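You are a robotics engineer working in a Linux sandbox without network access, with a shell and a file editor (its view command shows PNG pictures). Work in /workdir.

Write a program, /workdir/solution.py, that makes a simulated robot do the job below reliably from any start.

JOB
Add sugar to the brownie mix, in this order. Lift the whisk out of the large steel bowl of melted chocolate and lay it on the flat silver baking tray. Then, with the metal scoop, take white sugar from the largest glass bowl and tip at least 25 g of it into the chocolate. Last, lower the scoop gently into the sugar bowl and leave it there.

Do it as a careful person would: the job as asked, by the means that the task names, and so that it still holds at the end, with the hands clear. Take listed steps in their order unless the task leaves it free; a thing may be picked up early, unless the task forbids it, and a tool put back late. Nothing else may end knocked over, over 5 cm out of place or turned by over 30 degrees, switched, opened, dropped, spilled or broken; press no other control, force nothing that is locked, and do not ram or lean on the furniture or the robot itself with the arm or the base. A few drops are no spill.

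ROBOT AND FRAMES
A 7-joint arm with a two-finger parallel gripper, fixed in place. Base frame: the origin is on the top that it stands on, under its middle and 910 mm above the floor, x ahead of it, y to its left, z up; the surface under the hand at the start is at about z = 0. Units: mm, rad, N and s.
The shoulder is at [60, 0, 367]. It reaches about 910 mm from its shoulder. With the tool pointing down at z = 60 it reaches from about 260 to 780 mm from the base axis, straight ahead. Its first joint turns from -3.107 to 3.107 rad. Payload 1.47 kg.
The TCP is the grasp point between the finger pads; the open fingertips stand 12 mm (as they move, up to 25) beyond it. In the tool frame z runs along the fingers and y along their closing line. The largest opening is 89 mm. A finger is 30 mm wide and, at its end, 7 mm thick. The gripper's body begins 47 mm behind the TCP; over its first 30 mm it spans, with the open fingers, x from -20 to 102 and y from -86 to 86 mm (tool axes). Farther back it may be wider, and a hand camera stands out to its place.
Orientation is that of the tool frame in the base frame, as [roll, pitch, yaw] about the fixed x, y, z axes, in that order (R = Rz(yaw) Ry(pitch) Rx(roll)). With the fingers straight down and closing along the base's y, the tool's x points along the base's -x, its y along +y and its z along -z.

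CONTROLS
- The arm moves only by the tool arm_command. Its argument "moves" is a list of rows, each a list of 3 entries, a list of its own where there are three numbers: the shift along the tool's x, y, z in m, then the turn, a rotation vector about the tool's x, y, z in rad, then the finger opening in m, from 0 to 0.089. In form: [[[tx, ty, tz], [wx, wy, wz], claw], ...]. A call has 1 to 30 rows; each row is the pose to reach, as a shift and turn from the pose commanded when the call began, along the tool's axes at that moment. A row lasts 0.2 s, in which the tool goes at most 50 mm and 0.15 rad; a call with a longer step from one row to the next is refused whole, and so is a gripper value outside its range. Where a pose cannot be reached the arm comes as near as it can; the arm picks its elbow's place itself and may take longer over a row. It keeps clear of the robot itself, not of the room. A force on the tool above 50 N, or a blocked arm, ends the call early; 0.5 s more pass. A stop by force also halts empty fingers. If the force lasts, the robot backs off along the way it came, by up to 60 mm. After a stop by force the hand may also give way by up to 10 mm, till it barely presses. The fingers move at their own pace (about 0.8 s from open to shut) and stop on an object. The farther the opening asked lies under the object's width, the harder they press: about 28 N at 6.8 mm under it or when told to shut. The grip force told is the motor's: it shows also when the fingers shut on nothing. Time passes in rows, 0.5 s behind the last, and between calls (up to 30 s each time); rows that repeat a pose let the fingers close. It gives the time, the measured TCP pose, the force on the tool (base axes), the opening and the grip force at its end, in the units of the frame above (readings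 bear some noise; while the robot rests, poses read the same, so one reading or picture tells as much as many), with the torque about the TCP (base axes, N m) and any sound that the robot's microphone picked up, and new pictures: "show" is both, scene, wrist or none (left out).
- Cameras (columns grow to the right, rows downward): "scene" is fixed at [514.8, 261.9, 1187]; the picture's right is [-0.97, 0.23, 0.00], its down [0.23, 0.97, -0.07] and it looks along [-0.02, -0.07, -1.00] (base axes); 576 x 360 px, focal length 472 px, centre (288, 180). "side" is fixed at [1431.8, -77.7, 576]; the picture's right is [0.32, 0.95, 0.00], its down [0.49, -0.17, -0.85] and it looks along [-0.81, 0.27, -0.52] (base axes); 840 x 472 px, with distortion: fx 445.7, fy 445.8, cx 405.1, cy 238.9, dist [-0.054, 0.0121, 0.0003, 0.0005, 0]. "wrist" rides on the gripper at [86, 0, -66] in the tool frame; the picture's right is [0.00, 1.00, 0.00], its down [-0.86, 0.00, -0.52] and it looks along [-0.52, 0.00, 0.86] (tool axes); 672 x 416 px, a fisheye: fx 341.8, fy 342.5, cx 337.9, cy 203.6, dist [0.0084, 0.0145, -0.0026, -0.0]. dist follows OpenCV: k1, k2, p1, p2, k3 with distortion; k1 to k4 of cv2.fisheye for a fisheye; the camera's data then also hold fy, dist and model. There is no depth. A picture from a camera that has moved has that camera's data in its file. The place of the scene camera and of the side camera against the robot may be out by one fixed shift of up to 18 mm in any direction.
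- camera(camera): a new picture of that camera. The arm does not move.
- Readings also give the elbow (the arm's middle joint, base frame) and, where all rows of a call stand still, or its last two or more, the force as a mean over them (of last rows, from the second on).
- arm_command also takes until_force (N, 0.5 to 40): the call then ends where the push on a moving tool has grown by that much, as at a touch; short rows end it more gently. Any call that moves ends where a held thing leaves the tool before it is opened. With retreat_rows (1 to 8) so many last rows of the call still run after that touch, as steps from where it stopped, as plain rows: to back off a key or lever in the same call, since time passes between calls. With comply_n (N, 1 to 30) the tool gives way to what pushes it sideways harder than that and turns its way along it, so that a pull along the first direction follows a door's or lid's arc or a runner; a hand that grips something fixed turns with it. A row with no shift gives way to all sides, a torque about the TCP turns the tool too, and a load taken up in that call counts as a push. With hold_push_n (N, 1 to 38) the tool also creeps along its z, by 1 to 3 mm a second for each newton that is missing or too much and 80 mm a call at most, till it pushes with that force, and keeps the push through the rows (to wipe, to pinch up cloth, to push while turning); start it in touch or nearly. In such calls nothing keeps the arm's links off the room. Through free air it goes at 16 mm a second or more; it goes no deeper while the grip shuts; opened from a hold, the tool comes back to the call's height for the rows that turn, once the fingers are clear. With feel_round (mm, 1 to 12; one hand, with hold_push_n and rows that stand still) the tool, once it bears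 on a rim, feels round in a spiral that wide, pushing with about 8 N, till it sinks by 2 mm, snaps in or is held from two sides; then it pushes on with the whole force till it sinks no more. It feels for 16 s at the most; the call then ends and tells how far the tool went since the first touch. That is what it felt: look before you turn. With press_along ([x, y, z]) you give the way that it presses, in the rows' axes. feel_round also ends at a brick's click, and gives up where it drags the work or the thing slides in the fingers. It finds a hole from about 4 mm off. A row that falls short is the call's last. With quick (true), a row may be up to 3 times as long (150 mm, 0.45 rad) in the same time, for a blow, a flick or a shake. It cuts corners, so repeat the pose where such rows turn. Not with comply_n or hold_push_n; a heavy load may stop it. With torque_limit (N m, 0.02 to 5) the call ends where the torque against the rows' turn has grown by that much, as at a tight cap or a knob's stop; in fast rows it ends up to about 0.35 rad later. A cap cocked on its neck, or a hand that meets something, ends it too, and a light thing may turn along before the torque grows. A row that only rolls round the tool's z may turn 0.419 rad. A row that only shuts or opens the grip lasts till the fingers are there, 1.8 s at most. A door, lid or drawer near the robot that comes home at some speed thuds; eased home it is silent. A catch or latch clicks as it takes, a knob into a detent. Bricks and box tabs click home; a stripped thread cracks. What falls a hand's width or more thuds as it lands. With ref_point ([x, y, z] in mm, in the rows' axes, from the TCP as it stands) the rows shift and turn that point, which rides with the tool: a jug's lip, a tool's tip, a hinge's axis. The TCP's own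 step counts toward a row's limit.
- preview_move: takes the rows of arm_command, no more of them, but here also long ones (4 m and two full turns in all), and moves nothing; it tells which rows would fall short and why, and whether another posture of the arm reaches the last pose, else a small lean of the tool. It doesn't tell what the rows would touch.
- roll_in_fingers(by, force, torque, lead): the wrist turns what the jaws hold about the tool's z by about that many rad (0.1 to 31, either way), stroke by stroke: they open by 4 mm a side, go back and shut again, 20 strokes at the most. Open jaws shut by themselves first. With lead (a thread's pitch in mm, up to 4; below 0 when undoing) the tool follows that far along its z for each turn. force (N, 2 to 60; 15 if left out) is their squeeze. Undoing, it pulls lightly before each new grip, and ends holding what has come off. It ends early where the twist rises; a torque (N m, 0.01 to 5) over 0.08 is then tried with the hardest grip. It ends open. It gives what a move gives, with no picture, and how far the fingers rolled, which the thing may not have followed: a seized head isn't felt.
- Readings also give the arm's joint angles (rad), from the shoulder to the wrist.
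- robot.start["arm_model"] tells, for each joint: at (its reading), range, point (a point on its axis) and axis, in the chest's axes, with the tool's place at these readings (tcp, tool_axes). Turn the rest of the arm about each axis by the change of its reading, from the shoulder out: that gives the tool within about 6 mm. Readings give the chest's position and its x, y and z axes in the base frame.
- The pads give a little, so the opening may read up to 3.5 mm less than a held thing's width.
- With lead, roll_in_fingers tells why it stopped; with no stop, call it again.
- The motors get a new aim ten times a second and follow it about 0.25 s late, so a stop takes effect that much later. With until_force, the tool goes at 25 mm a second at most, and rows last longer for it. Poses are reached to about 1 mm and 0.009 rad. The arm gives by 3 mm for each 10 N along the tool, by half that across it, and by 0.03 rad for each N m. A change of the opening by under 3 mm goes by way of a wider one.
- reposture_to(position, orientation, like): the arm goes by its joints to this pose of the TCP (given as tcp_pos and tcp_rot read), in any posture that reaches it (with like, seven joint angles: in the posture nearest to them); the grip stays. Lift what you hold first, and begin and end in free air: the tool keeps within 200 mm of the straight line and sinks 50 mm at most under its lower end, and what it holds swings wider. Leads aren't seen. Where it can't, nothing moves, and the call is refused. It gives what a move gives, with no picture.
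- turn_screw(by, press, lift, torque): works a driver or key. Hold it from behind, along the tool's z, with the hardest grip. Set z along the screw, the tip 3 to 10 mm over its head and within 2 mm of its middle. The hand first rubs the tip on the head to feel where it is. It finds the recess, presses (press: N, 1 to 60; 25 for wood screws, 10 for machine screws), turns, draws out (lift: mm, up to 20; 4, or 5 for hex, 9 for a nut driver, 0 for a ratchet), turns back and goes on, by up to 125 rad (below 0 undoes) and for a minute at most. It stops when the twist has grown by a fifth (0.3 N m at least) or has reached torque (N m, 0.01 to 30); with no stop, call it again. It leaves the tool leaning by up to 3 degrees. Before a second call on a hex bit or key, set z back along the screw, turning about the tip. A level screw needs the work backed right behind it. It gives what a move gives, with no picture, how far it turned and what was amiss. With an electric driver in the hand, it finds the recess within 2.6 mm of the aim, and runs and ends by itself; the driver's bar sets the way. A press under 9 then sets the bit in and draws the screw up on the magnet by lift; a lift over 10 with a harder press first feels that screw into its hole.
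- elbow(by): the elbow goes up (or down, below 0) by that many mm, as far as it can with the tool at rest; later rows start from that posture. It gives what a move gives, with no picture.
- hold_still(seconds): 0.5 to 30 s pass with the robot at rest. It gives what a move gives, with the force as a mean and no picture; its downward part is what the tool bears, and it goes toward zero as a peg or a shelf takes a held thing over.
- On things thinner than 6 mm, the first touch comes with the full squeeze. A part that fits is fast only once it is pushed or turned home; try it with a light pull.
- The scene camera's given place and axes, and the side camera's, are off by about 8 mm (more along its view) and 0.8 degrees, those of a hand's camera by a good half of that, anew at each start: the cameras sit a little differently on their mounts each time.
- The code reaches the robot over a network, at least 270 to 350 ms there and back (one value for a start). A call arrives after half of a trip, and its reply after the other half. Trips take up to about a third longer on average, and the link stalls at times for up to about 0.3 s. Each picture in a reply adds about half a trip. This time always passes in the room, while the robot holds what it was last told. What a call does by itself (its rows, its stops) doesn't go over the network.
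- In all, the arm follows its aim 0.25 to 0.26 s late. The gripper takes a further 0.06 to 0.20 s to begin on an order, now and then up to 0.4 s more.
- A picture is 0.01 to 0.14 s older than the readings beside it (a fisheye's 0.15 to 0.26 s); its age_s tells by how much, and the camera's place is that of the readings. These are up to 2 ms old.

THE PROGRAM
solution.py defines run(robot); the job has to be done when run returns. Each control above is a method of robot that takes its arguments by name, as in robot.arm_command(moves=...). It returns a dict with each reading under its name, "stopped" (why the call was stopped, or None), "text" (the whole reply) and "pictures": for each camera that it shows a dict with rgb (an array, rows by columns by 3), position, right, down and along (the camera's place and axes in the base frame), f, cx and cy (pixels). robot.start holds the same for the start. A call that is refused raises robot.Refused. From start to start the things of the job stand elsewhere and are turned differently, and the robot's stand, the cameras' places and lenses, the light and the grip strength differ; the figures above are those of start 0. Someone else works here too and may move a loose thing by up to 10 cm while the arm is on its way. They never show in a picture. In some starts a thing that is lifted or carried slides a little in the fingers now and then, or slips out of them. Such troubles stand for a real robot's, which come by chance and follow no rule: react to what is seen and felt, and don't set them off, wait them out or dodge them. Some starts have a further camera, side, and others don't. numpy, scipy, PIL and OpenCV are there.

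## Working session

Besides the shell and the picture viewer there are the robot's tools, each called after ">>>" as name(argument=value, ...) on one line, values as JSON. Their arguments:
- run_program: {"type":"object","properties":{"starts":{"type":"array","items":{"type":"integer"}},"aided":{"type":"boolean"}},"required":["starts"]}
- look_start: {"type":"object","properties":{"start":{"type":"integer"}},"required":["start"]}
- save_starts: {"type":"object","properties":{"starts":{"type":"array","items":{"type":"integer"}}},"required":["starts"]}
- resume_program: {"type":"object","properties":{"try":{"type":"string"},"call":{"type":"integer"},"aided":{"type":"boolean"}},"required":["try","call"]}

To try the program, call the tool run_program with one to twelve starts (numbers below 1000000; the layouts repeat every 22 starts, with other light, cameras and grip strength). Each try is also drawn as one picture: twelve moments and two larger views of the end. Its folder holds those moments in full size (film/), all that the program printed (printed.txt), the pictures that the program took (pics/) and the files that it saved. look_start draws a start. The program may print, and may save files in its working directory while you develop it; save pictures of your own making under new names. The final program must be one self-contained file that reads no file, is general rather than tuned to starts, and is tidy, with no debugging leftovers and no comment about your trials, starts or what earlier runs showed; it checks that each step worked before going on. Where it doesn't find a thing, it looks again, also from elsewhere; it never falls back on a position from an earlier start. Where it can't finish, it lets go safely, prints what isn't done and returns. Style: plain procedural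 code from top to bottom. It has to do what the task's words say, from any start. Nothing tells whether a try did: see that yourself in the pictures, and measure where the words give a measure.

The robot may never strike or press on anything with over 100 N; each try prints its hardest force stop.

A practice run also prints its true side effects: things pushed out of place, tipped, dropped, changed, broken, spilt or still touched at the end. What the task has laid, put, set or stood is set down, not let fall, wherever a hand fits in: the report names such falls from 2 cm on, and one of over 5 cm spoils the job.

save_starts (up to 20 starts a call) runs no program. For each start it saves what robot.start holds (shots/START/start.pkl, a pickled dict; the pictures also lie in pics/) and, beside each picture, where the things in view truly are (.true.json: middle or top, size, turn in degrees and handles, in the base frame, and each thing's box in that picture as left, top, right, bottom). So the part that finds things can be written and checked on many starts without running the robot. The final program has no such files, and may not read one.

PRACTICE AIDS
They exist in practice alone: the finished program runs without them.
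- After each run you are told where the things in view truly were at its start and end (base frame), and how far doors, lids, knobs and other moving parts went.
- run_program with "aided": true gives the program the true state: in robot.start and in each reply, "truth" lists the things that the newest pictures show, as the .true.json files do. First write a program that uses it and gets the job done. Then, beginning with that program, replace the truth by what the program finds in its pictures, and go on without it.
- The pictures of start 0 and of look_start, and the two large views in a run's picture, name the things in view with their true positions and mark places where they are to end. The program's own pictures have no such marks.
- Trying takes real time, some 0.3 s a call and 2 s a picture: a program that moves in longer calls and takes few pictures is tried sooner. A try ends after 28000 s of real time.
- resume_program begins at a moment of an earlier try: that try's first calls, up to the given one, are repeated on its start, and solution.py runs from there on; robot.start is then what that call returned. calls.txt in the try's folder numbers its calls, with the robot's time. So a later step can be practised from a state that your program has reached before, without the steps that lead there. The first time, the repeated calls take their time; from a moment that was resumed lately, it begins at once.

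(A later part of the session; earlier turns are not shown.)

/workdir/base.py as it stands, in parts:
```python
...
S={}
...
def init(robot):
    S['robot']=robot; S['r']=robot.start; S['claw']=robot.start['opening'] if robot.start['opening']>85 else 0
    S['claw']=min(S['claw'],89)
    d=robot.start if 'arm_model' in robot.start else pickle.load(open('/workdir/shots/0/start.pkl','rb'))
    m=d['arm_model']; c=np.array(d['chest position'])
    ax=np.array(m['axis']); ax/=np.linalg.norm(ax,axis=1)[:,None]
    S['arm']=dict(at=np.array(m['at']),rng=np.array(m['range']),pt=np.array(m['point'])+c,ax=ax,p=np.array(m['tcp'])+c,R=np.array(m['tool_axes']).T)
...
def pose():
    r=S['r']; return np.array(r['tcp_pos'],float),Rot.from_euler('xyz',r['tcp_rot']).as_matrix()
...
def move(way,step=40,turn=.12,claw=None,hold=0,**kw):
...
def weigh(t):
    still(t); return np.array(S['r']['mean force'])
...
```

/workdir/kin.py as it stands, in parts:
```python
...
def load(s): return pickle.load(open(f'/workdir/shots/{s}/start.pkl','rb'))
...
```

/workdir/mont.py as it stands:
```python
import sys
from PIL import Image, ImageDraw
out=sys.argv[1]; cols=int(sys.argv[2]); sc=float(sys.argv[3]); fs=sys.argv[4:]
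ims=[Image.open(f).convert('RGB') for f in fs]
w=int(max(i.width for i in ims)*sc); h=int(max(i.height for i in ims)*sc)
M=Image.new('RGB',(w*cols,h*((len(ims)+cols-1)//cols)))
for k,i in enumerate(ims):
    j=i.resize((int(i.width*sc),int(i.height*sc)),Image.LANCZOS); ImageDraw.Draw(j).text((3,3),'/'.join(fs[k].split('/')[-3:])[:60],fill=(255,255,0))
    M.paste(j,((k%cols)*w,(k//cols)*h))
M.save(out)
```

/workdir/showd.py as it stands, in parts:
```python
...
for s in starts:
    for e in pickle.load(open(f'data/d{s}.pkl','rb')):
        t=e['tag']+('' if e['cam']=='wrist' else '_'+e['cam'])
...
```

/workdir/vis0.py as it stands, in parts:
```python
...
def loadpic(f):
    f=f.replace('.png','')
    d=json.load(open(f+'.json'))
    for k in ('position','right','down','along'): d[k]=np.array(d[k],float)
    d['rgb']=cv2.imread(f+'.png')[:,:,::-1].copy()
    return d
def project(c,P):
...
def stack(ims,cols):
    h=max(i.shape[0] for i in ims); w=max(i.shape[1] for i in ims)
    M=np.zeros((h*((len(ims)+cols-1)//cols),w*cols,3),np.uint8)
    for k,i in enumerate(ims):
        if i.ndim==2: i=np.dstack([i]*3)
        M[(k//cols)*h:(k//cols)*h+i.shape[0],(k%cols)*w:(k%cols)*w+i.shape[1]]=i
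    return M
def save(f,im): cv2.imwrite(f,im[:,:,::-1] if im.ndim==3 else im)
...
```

View /workdir/runs/010_start10/film.png

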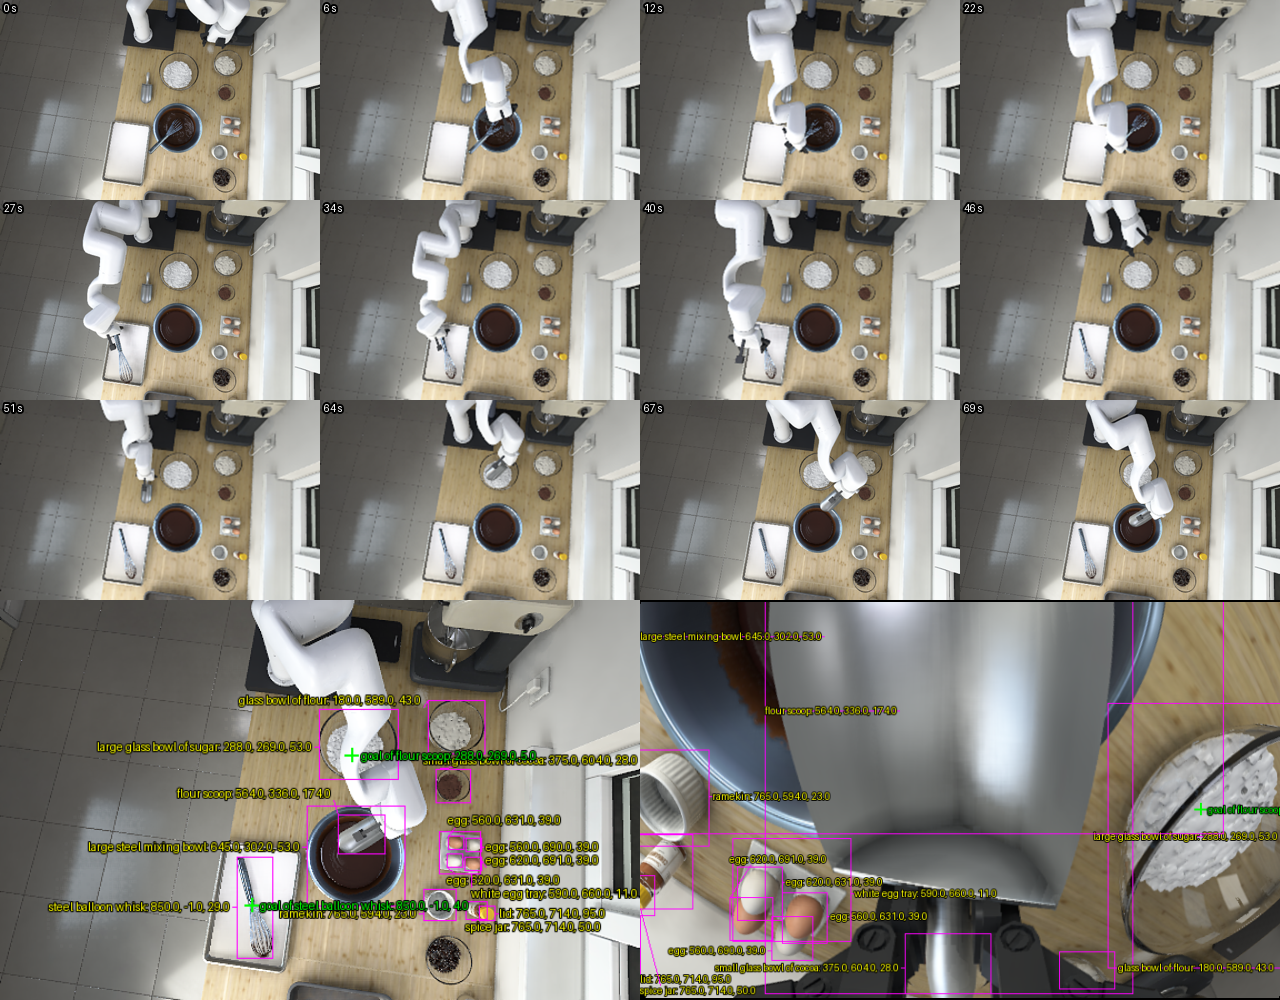

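View /tmp/a.png

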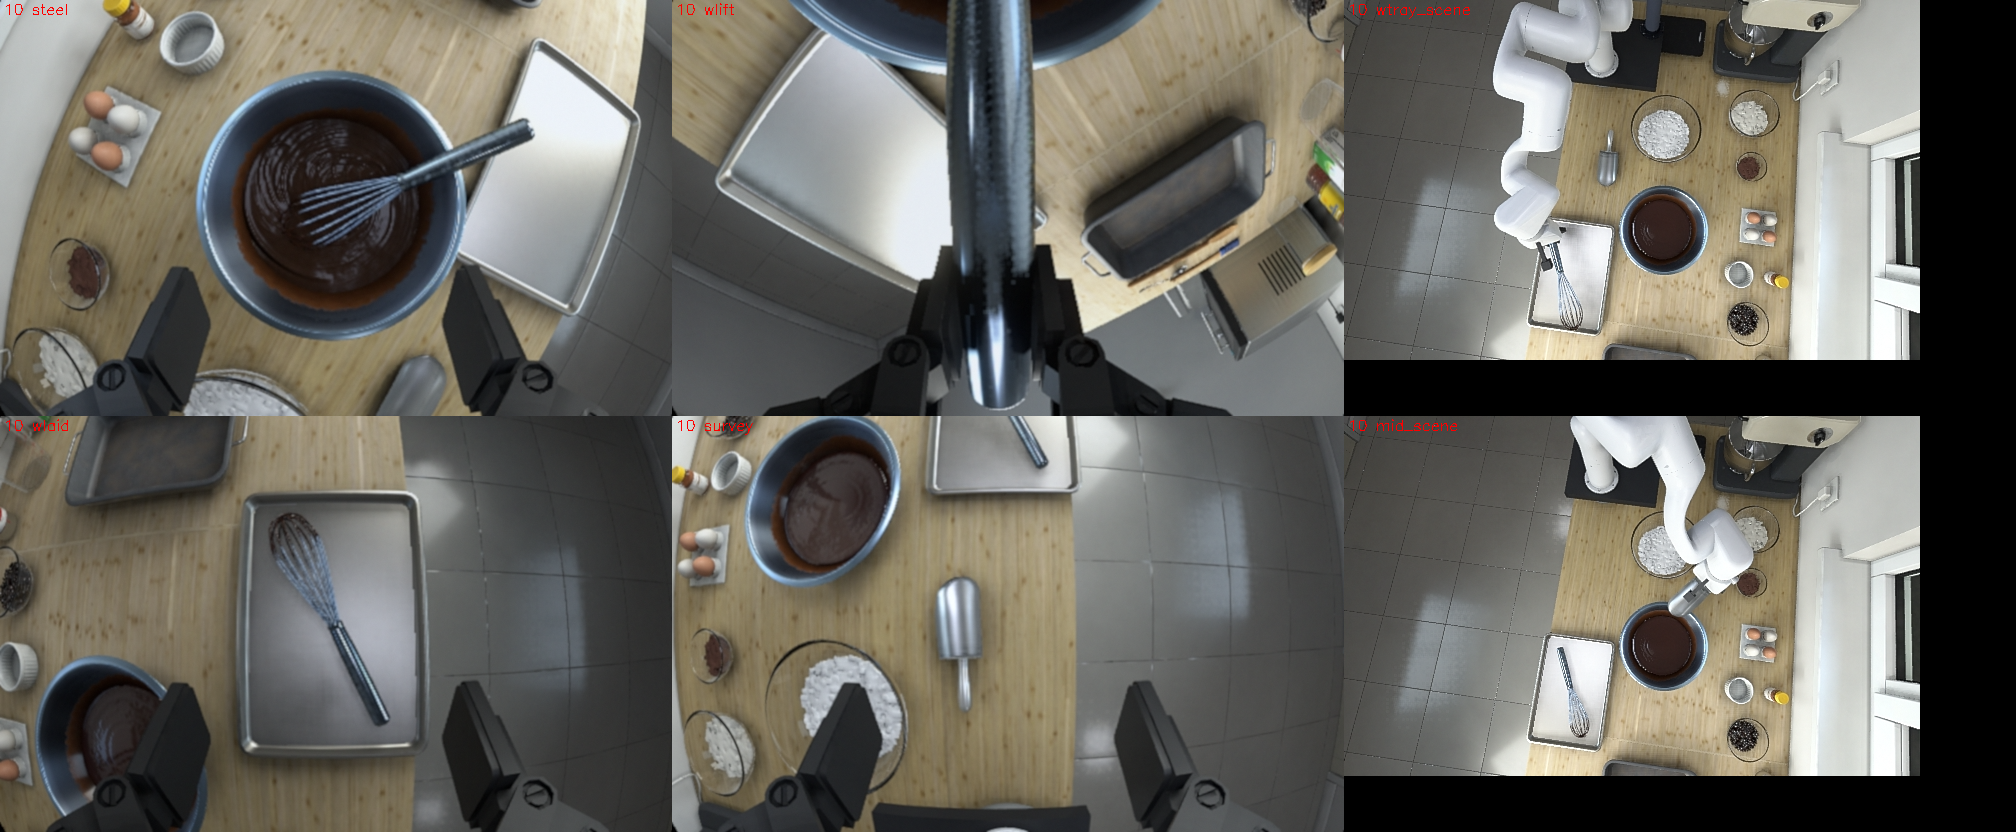

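```bash
cd /workdir; python3 - <<'EOF'
import pickle,numpy as np
np.set_printoptions(precision=2,suppress=True,linewidth=170)
for s in range(0,40):
    d=pickle.load(open(f'shots/{s}/start.pkl','rb'))
    if s<22 or s in (22,32): print(s,np.array(d['tcp_pos']).round(),np.array(d['tcp_rot']),np.array(d['joint angles']),np.array(d['elbow']).round(),list(d['pictures']))
EOF
head -20 runs/010_start10/calls.txt | cut -c1-260; python3 mont.py /tmp/a.png 2 1.5 runs/010_start10/film/00_0s.png runs/010_start10/film/11_69s.png
```

```text
0 [368. -57. 426.] [-3.14  0.    3.14] [ 1.17 -1.04 -0.78  2.21 -0.66  1.76 -2.58] [   2. -228.  549.] ['scene', 'wrist', 'side']
1 [372. 383. 400.] [-3.14  0.   -3.14] [ 0.76  0.05  0.13  1.77 -0.01  1.32 -2.25] [102.  51. 656.] ['scene', 'wrist', 'side']
2 [239. 307. 378.] [3.14 0.   3.14] [ 0.9  -0.42  0.12  2.3   0.05  1.26 -2.15] [  9. -55. 657.] ['scene', 'wrist', 'side']
3 [352. 174. 388.] [ 3.14  0.   -3.14] [ 1.03 -0.52 -0.4   2.31 -0.2   1.32 -2.41] [ 24. -98. 644.] ['scene', 'wrist', 'side']
4 [ 445. -127.  341.] [-3.14  0.    3.14] [-1.83 -0.85  1.16  2.17  0.77  1.45  2.18] [161. 188. 575.] ['scene', 'wrist', 'side']
5 [390.  32. 403.] [3.14 0.   3.14] [ 1.29 -0.86 -0.81  2.25 -0.58  1.57 -2.45] [  40. -200.  586.] ['scene', 'wrist', 'side']
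6 [392.  -2. 389.] [-3.14  0.   -3.14] [ 0.93 -0.71 -0.7   2.31 -0.44  1.43 -2.71] [ -10. -147.  614.] ['scene', 'wrist', 'side']
7 [380.  97. 426.] [ 3.14  0.   -3.14] [ 1.15 -0.64 -0.61  2.2  -0.35  1.49 -2.48] [  29. -140.  624.] ['scene', 'wrist', 'side']
8 [466. 255. 359.] [-3.14  0.    3.14] [ 0.46  0.02  0.1   1.93 -0.    1.2  -2.58] [108.  32. 660.] ['scene', 'wrist', 'side']
9 [450. 288. 337.] [-3.14  0.   -3.14] [ 0.51  0.04  0.13  1.96 -0.01  1.14 -2.5 ] [112.  36. 657.] ['scene', 'wrist', 'side']
10 [203. 414. 331.] [ 3.14  0.   -3.14] [ 1.14 -0.11  0.09  2.15  0.01  1.1  -1.91] [ 63.  20. 664.] ['scene', 'wrist', 'side']
11 [372. 383. 384.] [-3.14  0.   -3.14] [ 0.76  0.05  0.13  1.81 -0.01  1.27 -2.25] [106.  51. 658.] ['scene', 'wrist', 'side']
12 [340. 394. 325.] [-3.14  0.   -3.14] [ 0.84  0.05  0.11  1.99 -0.01  1.1  -2.18] [102.  56. 657.] ['scene', 'wrist', 'side']
13 [343. 158. 370.] [ 3.14  0.   -3.14] [ 1.02 -0.58 -0.41  2.4  -0.23  1.29 -2.4 ] [  17. -116.  640.] ['scene', 'wrist', 'side']
14 [280. 315. 363.] [ 3.14  0.   -3.14] [ 0.81 -0.31  0.13  2.25  0.04  1.2  -2.22] [ 28. -25. 661.] ['scene', 'wrist', 'side']
15 [198. 311. 339.] [-3.14  0.    3.14] [ 1.06 -0.45  0.08  2.44  0.04  1.15 -2.02] [ 19. -71. 655.] ['scene', 'wrist', 'side']
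16 [ 444. -183.  368.] [-3.14  0.   -3.14] [-1.09 -0.21  0.6   2.11  0.13  1.21  2.59] [ 78.  30. 663.] ['scene', 'wrist', 'side']
17 [461.  40. 377.] [3.14 0.   3.14] [ 1.56 -0.79 -1.09  2.11 -0.69  1.49 -2.45] [ 104. -192.  588.] ['scene', 'wrist', 'side']
18 [144. 359. 326.] [ 3.14  0.   -3.14] [ 1.16 -0.34  0.17  2.38  0.06  1.1  -1.85] [ 32. -40. 660.] ['scene', 'wrist', 'side']
19 [400.  -5. 367.] [-3.14  0.   -3.14] [ 1.3  -0.96 -0.92  2.31 -0.71  1.55 -2.47] [  41. -225.  558.] ['scene', 'wrist', 'side']
20 [459. -62. 332.] [ 3.14  0.   -3.14] [-1.69 -0.92  1.17  2.19  0.83  1.47  2.3 ] [137. 214. 561.] ['scene', 'wrist', 'side']
21 [361. 134. 427.] [-3.14  0.    3.14] [ 1.16 -0.62 -0.54  2.22 -0.3   1.48 -2.41] [  33. -133.  631.] ['scene', 'wrist', 'side']
22 [365.  64. 408.] [-3.14  0.   -3.14] [ 1.25 -0.84 -0.7   2.29 -0.5   1.55 -2.4 ] [  29. -192.  592.] ['scene', 'wrist', 'side']
32 [361. 360. 327.] [3.14 0.   3.14] [ 0.77  0.    0.1   2.04  0.    1.1  -2.27] [ 93.  40. 661.] ['scene', 'wrist', 'side']
1 3.0 s reposture_to
2 3.3 s camera
3 5.8 s reposture_to
4 6.1 s camera
5 10.4 s reposture_to
6 11.5 s arm_command
7 11.8 s camera
8 16.5 s arm_command
9 16.8 s camera
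10 19.0 s arm_command
11 21.3 s arm_command
12 21.6 s camera
13 26.2 s arm_command
14 26.5 s camera
15 26.9 s camera
16 29.2 s arm_command
17 31.8 s arm_command
18 33.6 s arm_command
19 35.4 s arm_command
20 36.9 s arm_command
```

View /tmp/a.png

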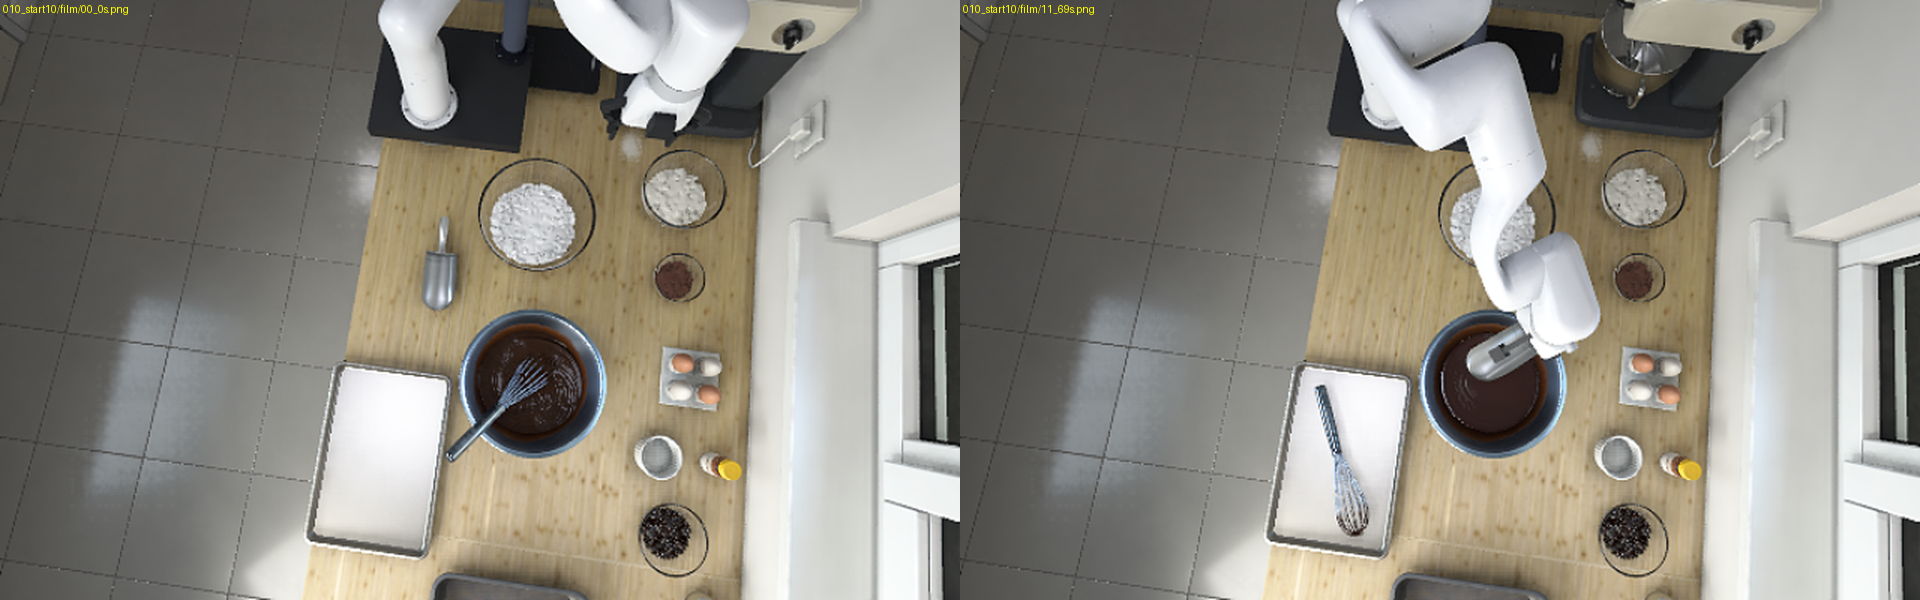

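```bash
cd /workdir; python3 - <<'EOF'
import pickle,numpy as np,cv2
from vis0 import *
a=cv2.imread('runs/010_start10/film/00_0s.png').astype(float); 
ims=[]
for f in ('05_34s','07_46s'):
    b=cv2.imread(f'runs/010_start10/film/{f}.png').astype(float)
    df=np.clip(np.abs(a-b).max(2)*6,0,255).astype(np.uint8)
    ims.append(cv2.resize(df[180:400,180:480],None,fx=3,fy=3,interpolation=cv2.INTER_NEAREST))
D=pickle.load(open('data/d10.pkl','rb'))
for e in D:
    if e['tag'] in('wtray','wlaid') and e['cam']=='wrist': ims.append(cv2.resize(e['pic']['rgb'],None,fx=1.35,fy=1.35))
save('/tmp/a.png',stack(ims,2))
EOF
grep -i -c spil runs/*/printed.txt
```

```text
runs/003_start0/printed.txt:0
runs/004_start0/printed.txt:0
runs/005_start0/printed.txt:0
runs/006_start1/printed.txt:0
runs/006_start3/printed.txt:0
runs/007_start3/printed.txt:0
runs/008_start4/printed.txt:0
runs/009_start1/printed.txt:0
runs/009_start2/printed.txt:0
runs/009_start3/printed.txt:0
runs/009_start5/printed.txt:0
runs/010_start0/printed.txt:0
runs/010_start10/printed.txt:0
runs/010_start11/printed.txt:0
runs/010_start12/printed.txt:0
runs/010_start13/printed.txt:0
runs/010_start14/printed.txt:0
runs/010_start15/printed.txt:0
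runs/010_start4/printed.txt:0
runs/010_start6/printed.txt:0
runs/010_start7/printed.txt:0
runs/010_start8/printed.txt:0
runs/010_start9/printed.txt:0
```

View /tmp/a.png

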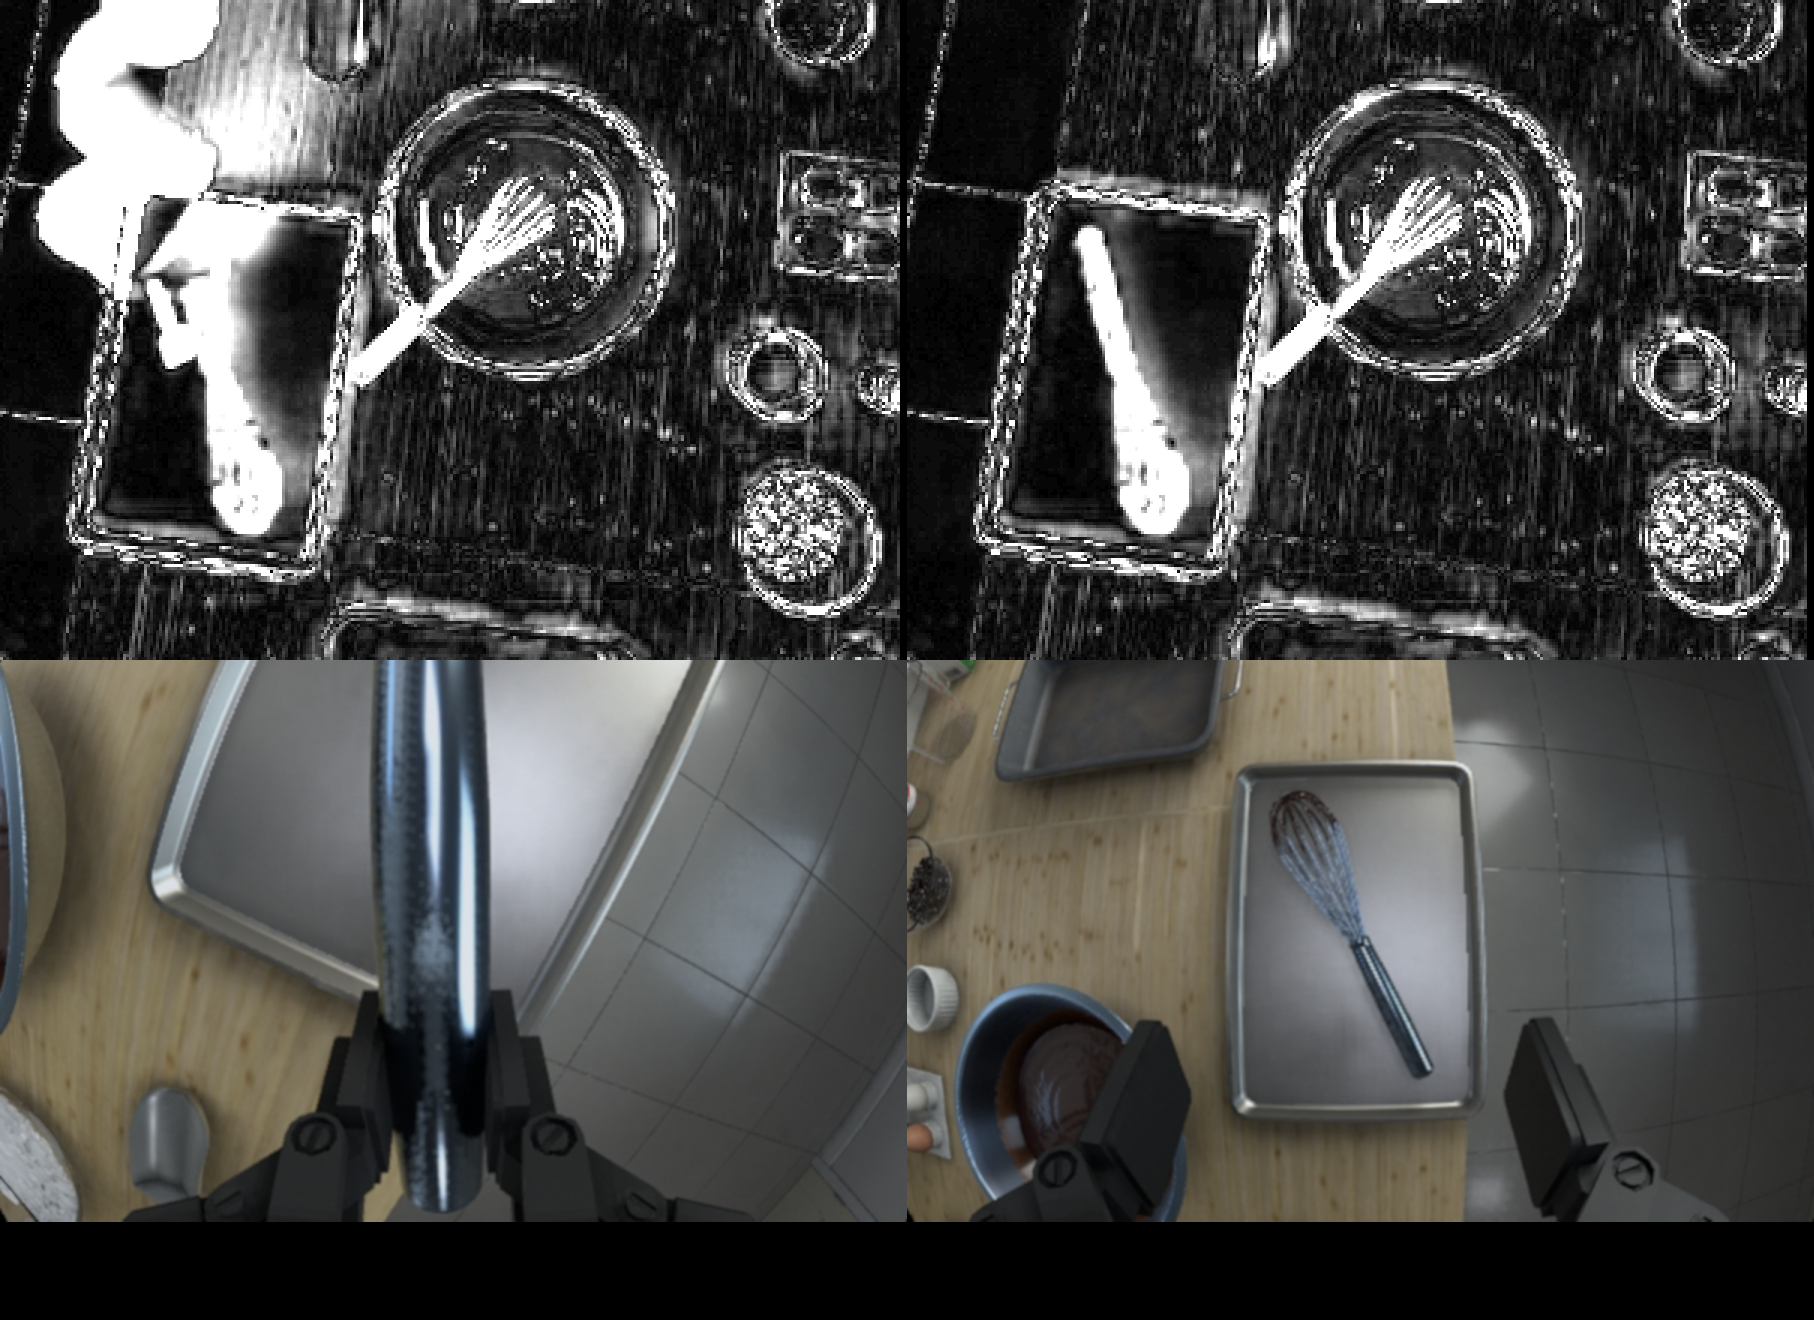

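```bash
cd /workdir; cat > solution.py <<'EOF'
def run(robot):
    robot.hold_still(seconds=0.5)
EOF
```

```text
(no output)
```

>>> resume_program(try="010_start10", call=12, aided=true)

```text
start 10: the program ran to its end; ended at 23 s after 1 calls; force stops 0; side effects: whisk is still touched; whisk doesn't lie flat; something was spilt; picture: runs/011_start10/film.png
truly, at the start (base frame, mm): steel balloon whisk middle [696.0, 248.0, 90.0], turned 140.0 degrees; baking sheet top [850.0, -1.0, 4.0], turned 0.0 degrees; flour scoop middle [403.0, 70.0, 21.0], turned -177.0 degrees; large glass bowl of sugar middle [288.0, 269.0, 53.0], turned 90.0 degrees; large steel mixing bowl middle [645.0, 302.0, 53.0], turned 0.0 degrees; sugar bowl top [288.0, 269.0, 5.0], turned 90.0 degrees; glass bowl of flour middle [180.0, 589.0, 43.0], turned 0.0 degrees; stand mixer speed dial middle [-47.0, 690.0, 288.0], turned to 0.0 degrees (shut 0.0, open 120.0); stand mixer head middle [-120.0, 616.0, 286.0], turned to -0.0 degrees (shut 0.0, open 50.0); small glass bowl of cocoa middle [375.0, 604.0, 28.0], turned 0.0 degrees; stand mixer beater middle [-120.0, 535.0, 131.0], turned to 0.0 degrees (shut 0.0, open 180.0); mixer bowl middle [-102.0, 535.0, 116.0], turned 0.0 degrees; stand mixer plug middle [65.0, 788.0, 180.0], turned 0.0 degrees
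truly, at the end (base frame, mm): steel balloon whisk middle [672.0, 254.0, 218.0], turned 140.0 degrees; baking sheet top [850.0, -1.0, 4.0], turned 0.0 degrees; flour scoop middle [403.0, 70.0, 21.0], turned -177.0 degrees; large glass bowl of sugar middle [288.0, 269.0, 53.0], turned 90.0 degrees; large steel mixing bowl middle [645.0, 302.0, 53.0], turned 0.0 degrees; sugar bowl top [288.0, 269.0, 5.0], turned 90.0 degrees; baking tray middle [850.0, -1.0, 9.0], turned 0.0 degrees
truly, parts that move: stand mixer speed dial turns from 0 (shut) to 120 (open) degrees: 0 at the start, 0 to 0 on the way, 0 at the end; stand mixer head turns from 0 (shut) to 50 (open) degrees: -0 at the start, -0 to -0 on the way, -0 at the end; stand mixer beater turns from 0 (shut) to 180 (open) degrees: 0 at the start, 0 to 0 on the way, 0 at the end
```

>>> resume_program(try="010_start10", call=21, aided=true)

```text
start 10: the program ran to its end; ended at 40 s after 1 calls; force stops 0; side effects: something was spilt; picture: runs/012_start10/film.png
truly, at the start (base frame, mm): steel balloon whisk middle [696.0, 248.0, 90.0], turned 140.0 degrees; baking sheet top [850.0, -1.0, 4.0], turned 0.0 degrees; flour scoop middle [403.0, 70.0, 21.0], turned -177.0 degrees; large glass bowl of sugar middle [288.0, 269.0, 53.0], turned 90.0 degrees; large steel mixing bowl middle [645.0, 302.0, 53.0], turned 0.0 degrees; sugar bowl top [288.0, 269.0, 5.0], turned 90.0 degrees; glass bowl of flour middle [180.0, 589.0, 43.0], turned 0.0 degrees; stand mixer speed dial middle [-47.0, 690.0, 288.0], turned to 0.0 degrees (shut 0.0, open 120.0); stand mixer head middle [-120.0, 616.0, 286.0], turned to -0.0 degrees (shut 0.0, open 50.0); small glass bowl of cocoa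 middle [375.0, 604.0, 28.0], turned 0.0 degrees; stand mixer beater middle [-120.0, 535.0, 131.0], turned to 0.0 degrees (shut 0.0, open 180.0); mixer bowl middle [-102.0, 535.0, 116.0], turned 0.0 degrees; stand mixer plug middle [65.0, 788.0, 180.0], turned 0.0 degrees
truly, at the end (base frame, mm): steel balloon whisk middle [850.0, -1.0, 29.0], turned 26.0 degrees; baking sheet top [850.0, -1.0, 4.0], turned 0.0 degrees; flour scoop middle [403.0, 70.0, 21.0], turned -177.0 degrees; large glass bowl of sugar middle [288.0, 269.0, 53.0], turned 90.0 degrees; large steel mixing bowl middle [645.0, 302.0, 53.0], turned 0.0 degrees; sugar bowl top [288.0, 269.0, 5.0], turned 90.0 degrees; baking tray middle [850.0, -1.0, 9.0], turned 0.0 degrees
truly, parts that move: stand mixer speed dial turns from 0 (shut) to 120 (open) degrees: 0 at the start, 0 to 0 on the way, 0 at the end; stand mixer head turns from 0 (shut) to 50 (open) degrees: -0 at the start, -0 to -0 on the way, -0 at the end; stand mixer beater turns from 0 (shut) to 180 (open) degrees: 0 at the start, 0 to 0 on the way, 0 at the end; right bench cupboard door turns from 0 (shut) to 108 (open) degrees: 0 at the start, 0 to 0 on the way, 0 at the end
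```

>>> resume_program(try="010_start10", call=10, aided=true)

```text
start 10: the program ran to its end; ended at 20 s after 1 calls; force stops 0; side effects: whisk is still touched; whisk doesn't lie flat; picture: runs/013_start10/film.png
truly, at the start (base frame, mm): steel balloon whisk middle [696.0, 248.0, 90.0], turned 140.0 degrees; baking sheet top [850.0, -1.0, 4.0], turned 0.0 degrees; flour scoop middle [403.0, 70.0, 21.0], turned -177.0 degrees; large glass bowl of sugar middle [288.0, 269.0, 53.0], turned 90.0 degrees; large steel mixing bowl middle [645.0, 302.0, 53.0], turned 0.0 degrees; sugar bowl top [288.0, 269.0, 5.0], turned 90.0 degrees; glass bowl of flour middle [180.0, 589.0, 43.0], turned 0.0 degrees; stand mixer speed dial middle [-47.0, 690.0, 288.0], turned to 0.0 degrees (shut 0.0, open 120.0); stand mixer head middle [-120.0, 616.0, 286.0], turned to -0.0 degrees (shut 0.0, open 50.0); small glass bowl of cocoa middle [375.0, 604.0, 28.0], turned 0.0 degrees; stand mixer beater middle [-120.0, 535.0, 131.0], turned to 0.0 degrees (shut 0.0, open 180.0); mixer bowl middle [-102.0, 535.0, 116.0], turned 0.0 degrees; stand mixer plug middle [65.0, 788.0, 180.0], turned 0.0 degrees
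truly, at the end (base frame, mm): steel balloon whisk middle [697.0, 249.0, 90.0], turned 140.0 degrees; baking sheet top [850.0, -1.0, 4.0], turned 0.0 degrees; flour scoop middle [403.0, 70.0, 21.0], turned -177.0 degrees; large glass bowl of sugar middle [288.0, 269.0, 53.0], turned 90.0 degrees; large steel mixing bowl middle [645.0, 302.0, 53.0], turned 0.0 degrees; sugar bowl top [288.0, 269.0, 5.0], turned 90.0 degrees; baking tray middle [850.0, -1.0, 9.0], turned 0.0 degrees; brownie pan middle [1165.0, 314.0, 28.0], turned 90.0 degrees; ramekin middle [765.0, 594.0, 23.0], turned 0.0 degrees
truly, parts that move: stand mixer speed dial turns from 0 (shut) to 120 (open) degrees: 0 at the start, 0 to 0 on the way, 0 at the end; stand mixer head turns from 0 (shut) to 50 (open) degrees: -0 at the start, -0 to -0 on the way, -0 at the end; stand mixer beater turns from 0 (shut) to 180 (open) degrees: 0 at the start, 0 to 0 on the way, 0 at the end
```

```bash
cd /workdir; ls runs/011_start10/film runs/011_start10/pics; python3 - <<'EOF'
import cv2,glob
fs=sorted(glob.glob('runs/011_start10/film/*.png'))
from vis0 import *
ims=[cv2.resize(cv2.imread(f)[190:390,180:460,::-1],None,fx=3,fy=3,interpolation=cv2.INTER_CUBIC) for f in fs[-2:]]
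ims+=[cv2.imread(f)[:,:,::-1] for f in sorted(glob.glob('runs/011_start10/pics/*side.png'))[-1:]]
save('/tmp/a.png',stack(ims,2))
EOF
```

```text
runs/011_start10/film:
00_0s.png
01_0s.png
02_6s.png
03_6s.png
04_12s.png
05_12s.png
06_17s.png
07_17s.png
08_22s.png
09_22s.png
10_23s.png
11_23s.png

runs/011_start10/pics:
016_wrist.json
016_wrist.png
```

View /tmp/a.png

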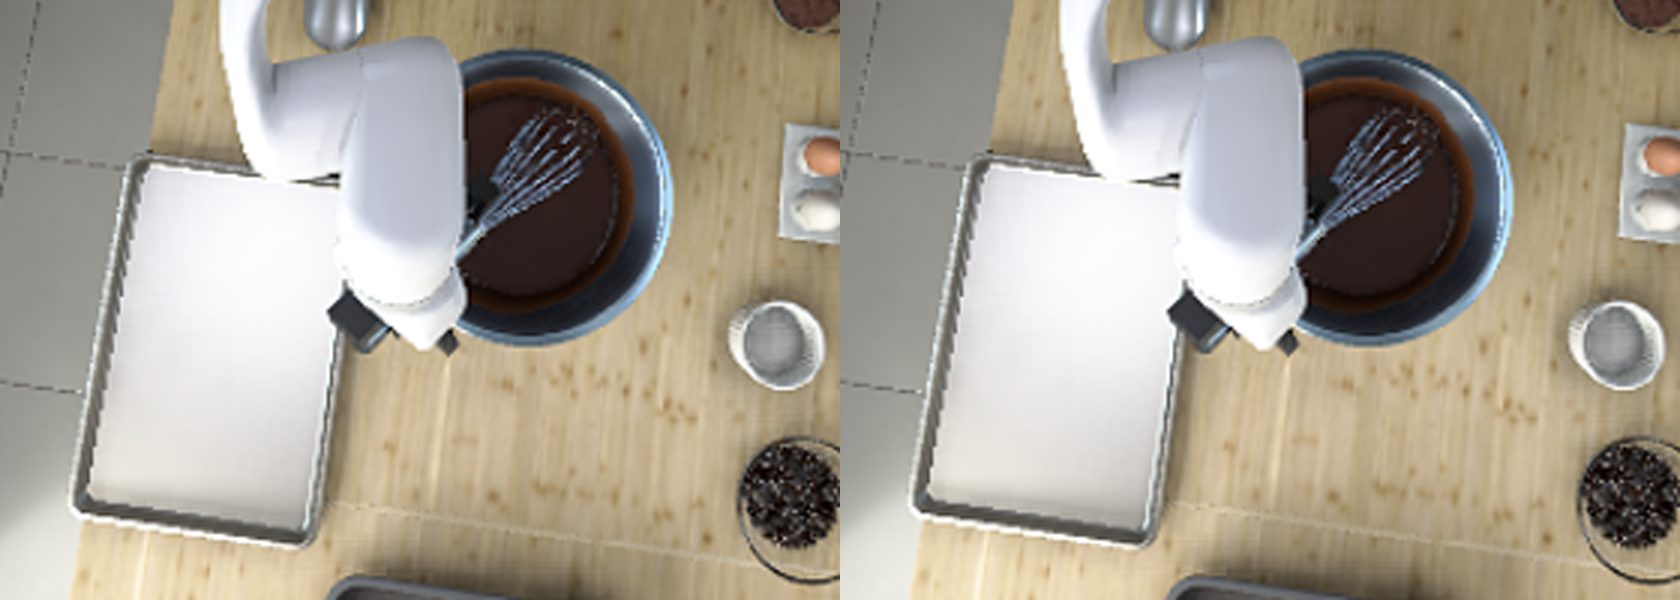

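```bash
cd /workdir; cat > e6.py <<'EOF'
def run(robot):
    init(robot); S['claw']=0
    p,R=pose()
    move([(p+[-10,2,60],R)],step=5)
    move([(p+[-25,5,130],R)],step=12)
    print(weigh(3))
EOF
cat base.py e6.py > solution.py
```

```text
(no output)
```

>>> resume_program(try="010_start10", call=10, aided=true)

```text
start 10: the program ran to its end; ended at 28 s after 3 calls; force stops 0; side effects: whisk is still touched; whisk doesn't lie flat; picture: runs/014_start10/film.png
truly, at the start (base frame, mm): steel balloon whisk middle [696.0, 248.0, 90.0], turned 140.0 degrees; baking sheet top [850.0, -1.0, 4.0], turned 0.0 degrees; flour scoop middle [403.0, 70.0, 21.0], turned -177.0 degrees; large glass bowl of sugar middle [288.0, 269.0, 53.0], turned 90.0 degrees; large steel mixing bowl middle [645.0, 302.0, 53.0], turned 0.0 degrees; sugar bowl top [288.0, 269.0, 5.0], turned 90.0 degrees; glass bowl of flour middle [180.0, 589.0, 43.0], turned 0.0 degrees; stand mixer speed dial middle [-47.0, 690.0, 288.0], turned to 0.0 degrees (shut 0.0, open 120.0); stand mixer head middle [-120.0, 616.0, 286.0], turned to -0.0 degrees (shut 0.0, open 50.0); small glass bowl of cocoa middle [375.0, 604.0, 28.0], turned 0.0 degrees; stand mixer beater middle [-120.0, 535.0, 131.0], turned to 0.0 degrees (shut 0.0, open 180.0); mixer bowl middle [-102.0, 535.0, 116.0], turned 0.0 degrees; stand mixer plug middle [65.0, 788.0, 180.0], turned 0.0 degrees
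truly, at the end (base frame, mm): steel balloon whisk middle [671.0, 255.0, 220.0], turned 140.0 degrees; baking sheet top [850.0, -1.0, 4.0], turned 0.0 degrees; flour scoop middle [403.0, 70.0, 21.0], turned -177.0 degrees; large glass bowl of sugar middle [288.0, 269.0, 53.0], turned 90.0 degrees; large steel mixing bowl middle [645.0, 302.0, 53.0], turned 0.0 degrees; sugar bowl top [288.0, 269.0, 5.0], turned 90.0 degrees; baking tray middle [850.0, -1.0, 9.0], turned 0.0 degrees
truly, parts that move: stand mixer speed dial turns from 0 (shut) to 120 (open) degrees: 0 at the start, 0 to 0 on the way, 0 at the end; stand mixer head turns from 0 (shut) to 50 (open) degrees: -0 at the start, -0 to -0 on the way, -0 at the end; stand mixer beater turns from 0 (shut) to 180 (open) degrees: 0 at the start, 0 to 0 on the way, 0 at the end
[-0.05 -0.08 -1.14]
```

```bash
cd /workdir; python3 - <<'EOF'
import pickle,numpy as np,cv2
from vis0 import *
ims=[]
for s in (0,1,4,7,9,13):
    D=pickle.load(open(f'data/d{s}.pkl','rb'))
    L=[e['pic']['rgb'].astype(float) for e in D if e['cam']=='wrist' and e['opening']>85]
    m=np.mean(L,0); 
    im=np.clip(255*(m/255)**.6,0,255).astype(np.uint8)[230:]
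    im=cv2.resize(im,None,fx=1.5,fy=1.5,interpolation=cv2.INTER_CUBIC); cv2.putText(im,f'{s} n={len(L)}',(3,14),0,.5,(255,0,0),1); ims.append(im)
    c=[e for e in D if e['cam']=='wrist'][1]; p,R=c['pose']; k=c['pic']
    print(s,k['f'],k['fy'],k['cx'],k['cy'],k['dist'],(R.T@(np.array(k['position'])-p)).round(1),(R.T@np.array(k['along'])).round(4),(R.T@np.array(k['right'])).round(4),k['rgb'].shape)
save('/tmp/a.png',stack(ims,2))
EOF
```

```text
0 341.8 342.5 337.9 203.6 [ 0.0084  0.0145 -0.0026 -0.    ] [ 87.8  -0.5 -66.2] [-5.168e-01  2.000e-04  8.560e-01] [-1.e-03  1.e+00 -9.e-04] (416, 672, 3)
1 341.8 342.5 337.9 203.6 [ 0.0084  0.0145 -0.0026 -0.    ] [ 86.5   0.4 -67.4] [-0.5148  0.0011  0.8573] [2.4e-03 1.0e+00 2.0e-04] (416, 672, 3)
4 341.8 342.5 337.9 203.6 [ 0.0084  0.0145 -0.0026 -0.    ] [ 87.4   0.7 -66.8] [-0.5163 -0.0009  0.8564] [-0.0019  1.     -0.    ] (416, 672, 3)
7 341.8 342.5 337.9 203.6 [ 0.0084  0.0145 -0.0026 -0.    ] [ 86.5   0.4 -67.5] [-5.146e-01 -1.000e-04  8.575e-01] [0.0033 1.     0.0022] (416, 672, 3)
9 341.8 342.5 337.9 203.6 [ 0.0084  0.0145 -0.0026 -0.    ] [ 86.9  -1.1 -66.5] [-0.5176  0.0013  0.8556] [ 2.300e-03  9.999e-01 -1.000e-04] (416, 672, 3)
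13 341.8 342.5 337.9 203.6 [ 0.0084  0.0145 -0.0026 -0.    ] [ 86.8   0.  -67.6] [-0.5166  0.0012  0.8562] [ 1.5e-03  1.0e+00 -6.0e-04] (416, 672, 3)
```

View /tmp/a.png

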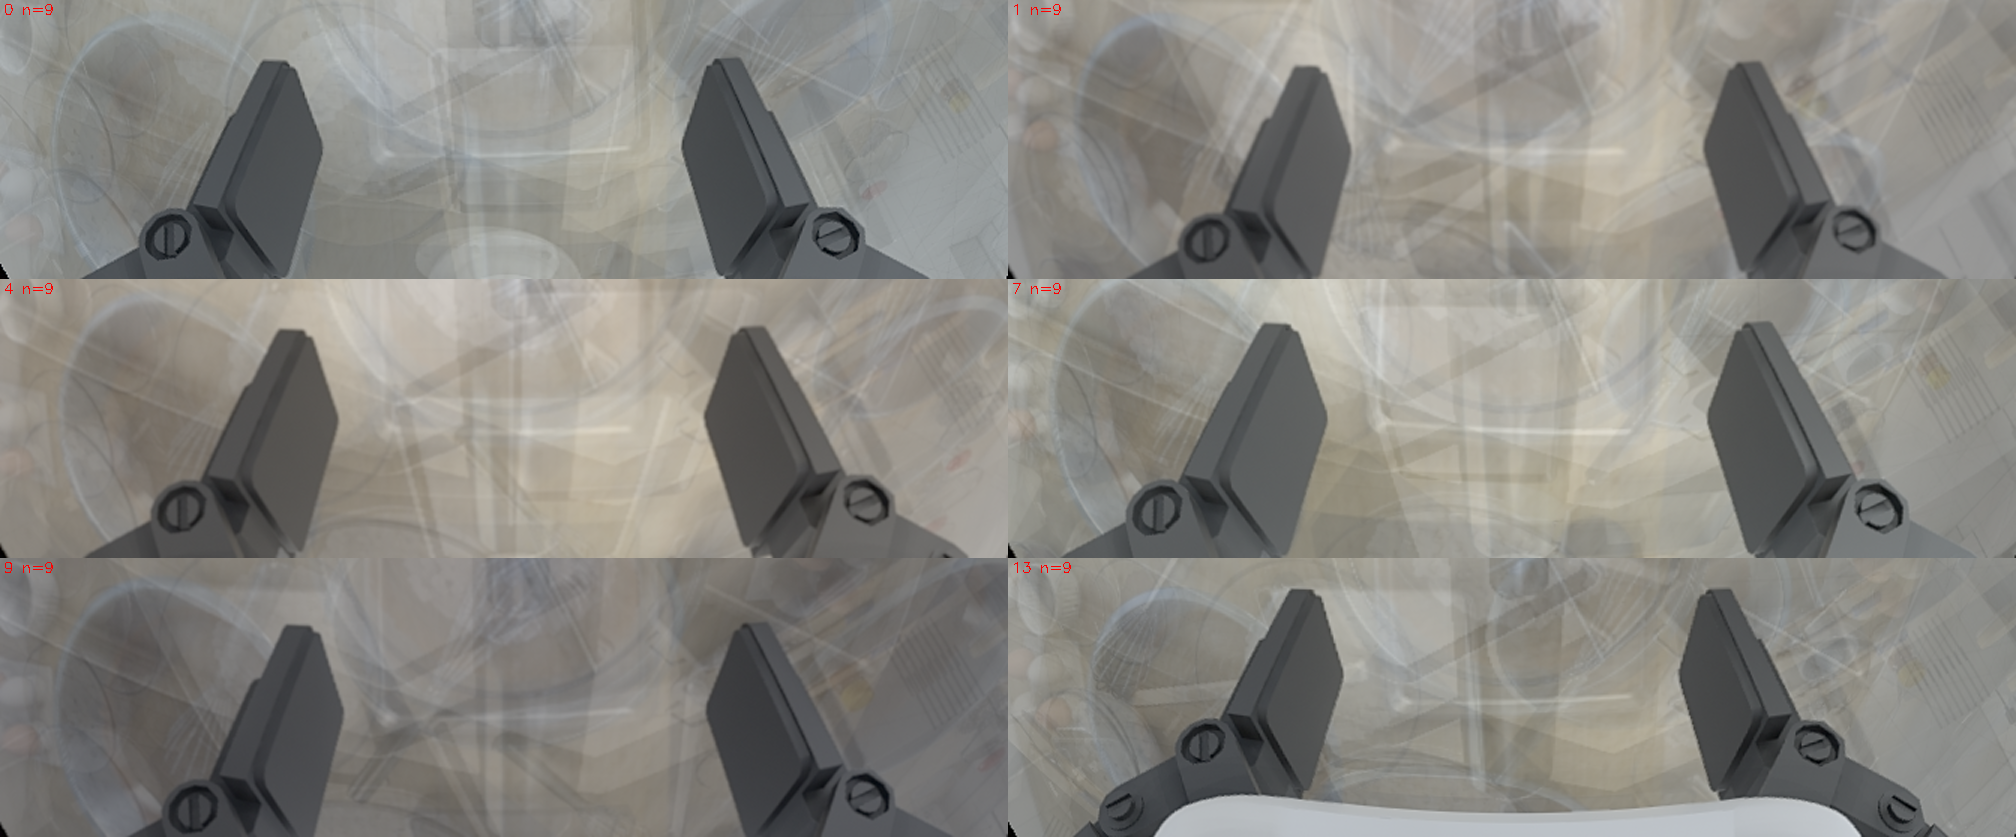

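```bash
cd /workdir; cat > tst.py <<'EOF'
import pickle,numpy as np,cv2,glob,re
from vis0 import stack,save,plane_view,truth as shot_truth,shot
np.set_printoptions(precision=1,suppress=True,linewidth=170)
_D={}
def data(s):
    if s not in _D: _D[s]=pickle.load(open(f'/workdir/data/d{s}.pkl','rb'))
    return _D[s]
STARTS=sorted(int(re.findall(r'd(\d+)\.pkl',f)[0]) for f in glob.glob('/workdir/data/d*.pkl'))
def entries(s,tag,cam='wrist'): return [e for e in data(s) if e['tag']==tag and e['cam']==cam]
EOF
python3 - <<'EOF'
from tst import *
from vis0 import project
# nominal camera in tool frame
c=dict(entries(0,'start')[0]['pic']); 
for s in STARTS[:3]:
    e=entries(s,'start')[0]; p,R=e['pose']; k=e['pic']
    print((R.T@(np.array(k['position'])-p)).round(2),(R.T@np.array(k['along'])).round(4).tolist())
c.update(position=np.array([86,0,-66.8]),along=np.array([-.5173,0,.8558]),right=np.array([0,1.,0]),down=np.array([-.8558,0,-.5173]))
ims=[]
for s in (0,9):
    m=np.mean([e['pic']['rgb'].astype(float) for e in data(s) if e['cam']=='wrist' and e['opening']>85],0)
    im=np.clip(255*(m/255)**.6,0,255).astype(np.uint8)
    im=cv2.resize(im,None,fx=4,fy=4,interpolation=cv2.INTER_CUBIC)
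    for sg in (1,-1):
        P=np.array([[15,53,-25],[15,51.5,12.3],[15,44.5,12.3],[-15,44.5,12.3],[-15,44.5,-25],[15,44.5,-25],[15,44.5,12.3]])*[1,sg,1]
        cv2.polylines(im,[np.int32((project(c,P)+.5)*4)],False,(255,0,0),1)
    ims.append(im[240*4:,80*4:600*4])
save('/tmp/a.png',stack(ims,1))
EOF
```

```text
[ 85.8   0.8 -66.8] [-0.5173, -0.0005, 0.8558]
[ 86.9  -0.9 -67.2] [-0.519, -0.0002, 0.8548]
[ 85.6   0.1 -67.1] [-0.5166, 0.0015, 0.8562]
```

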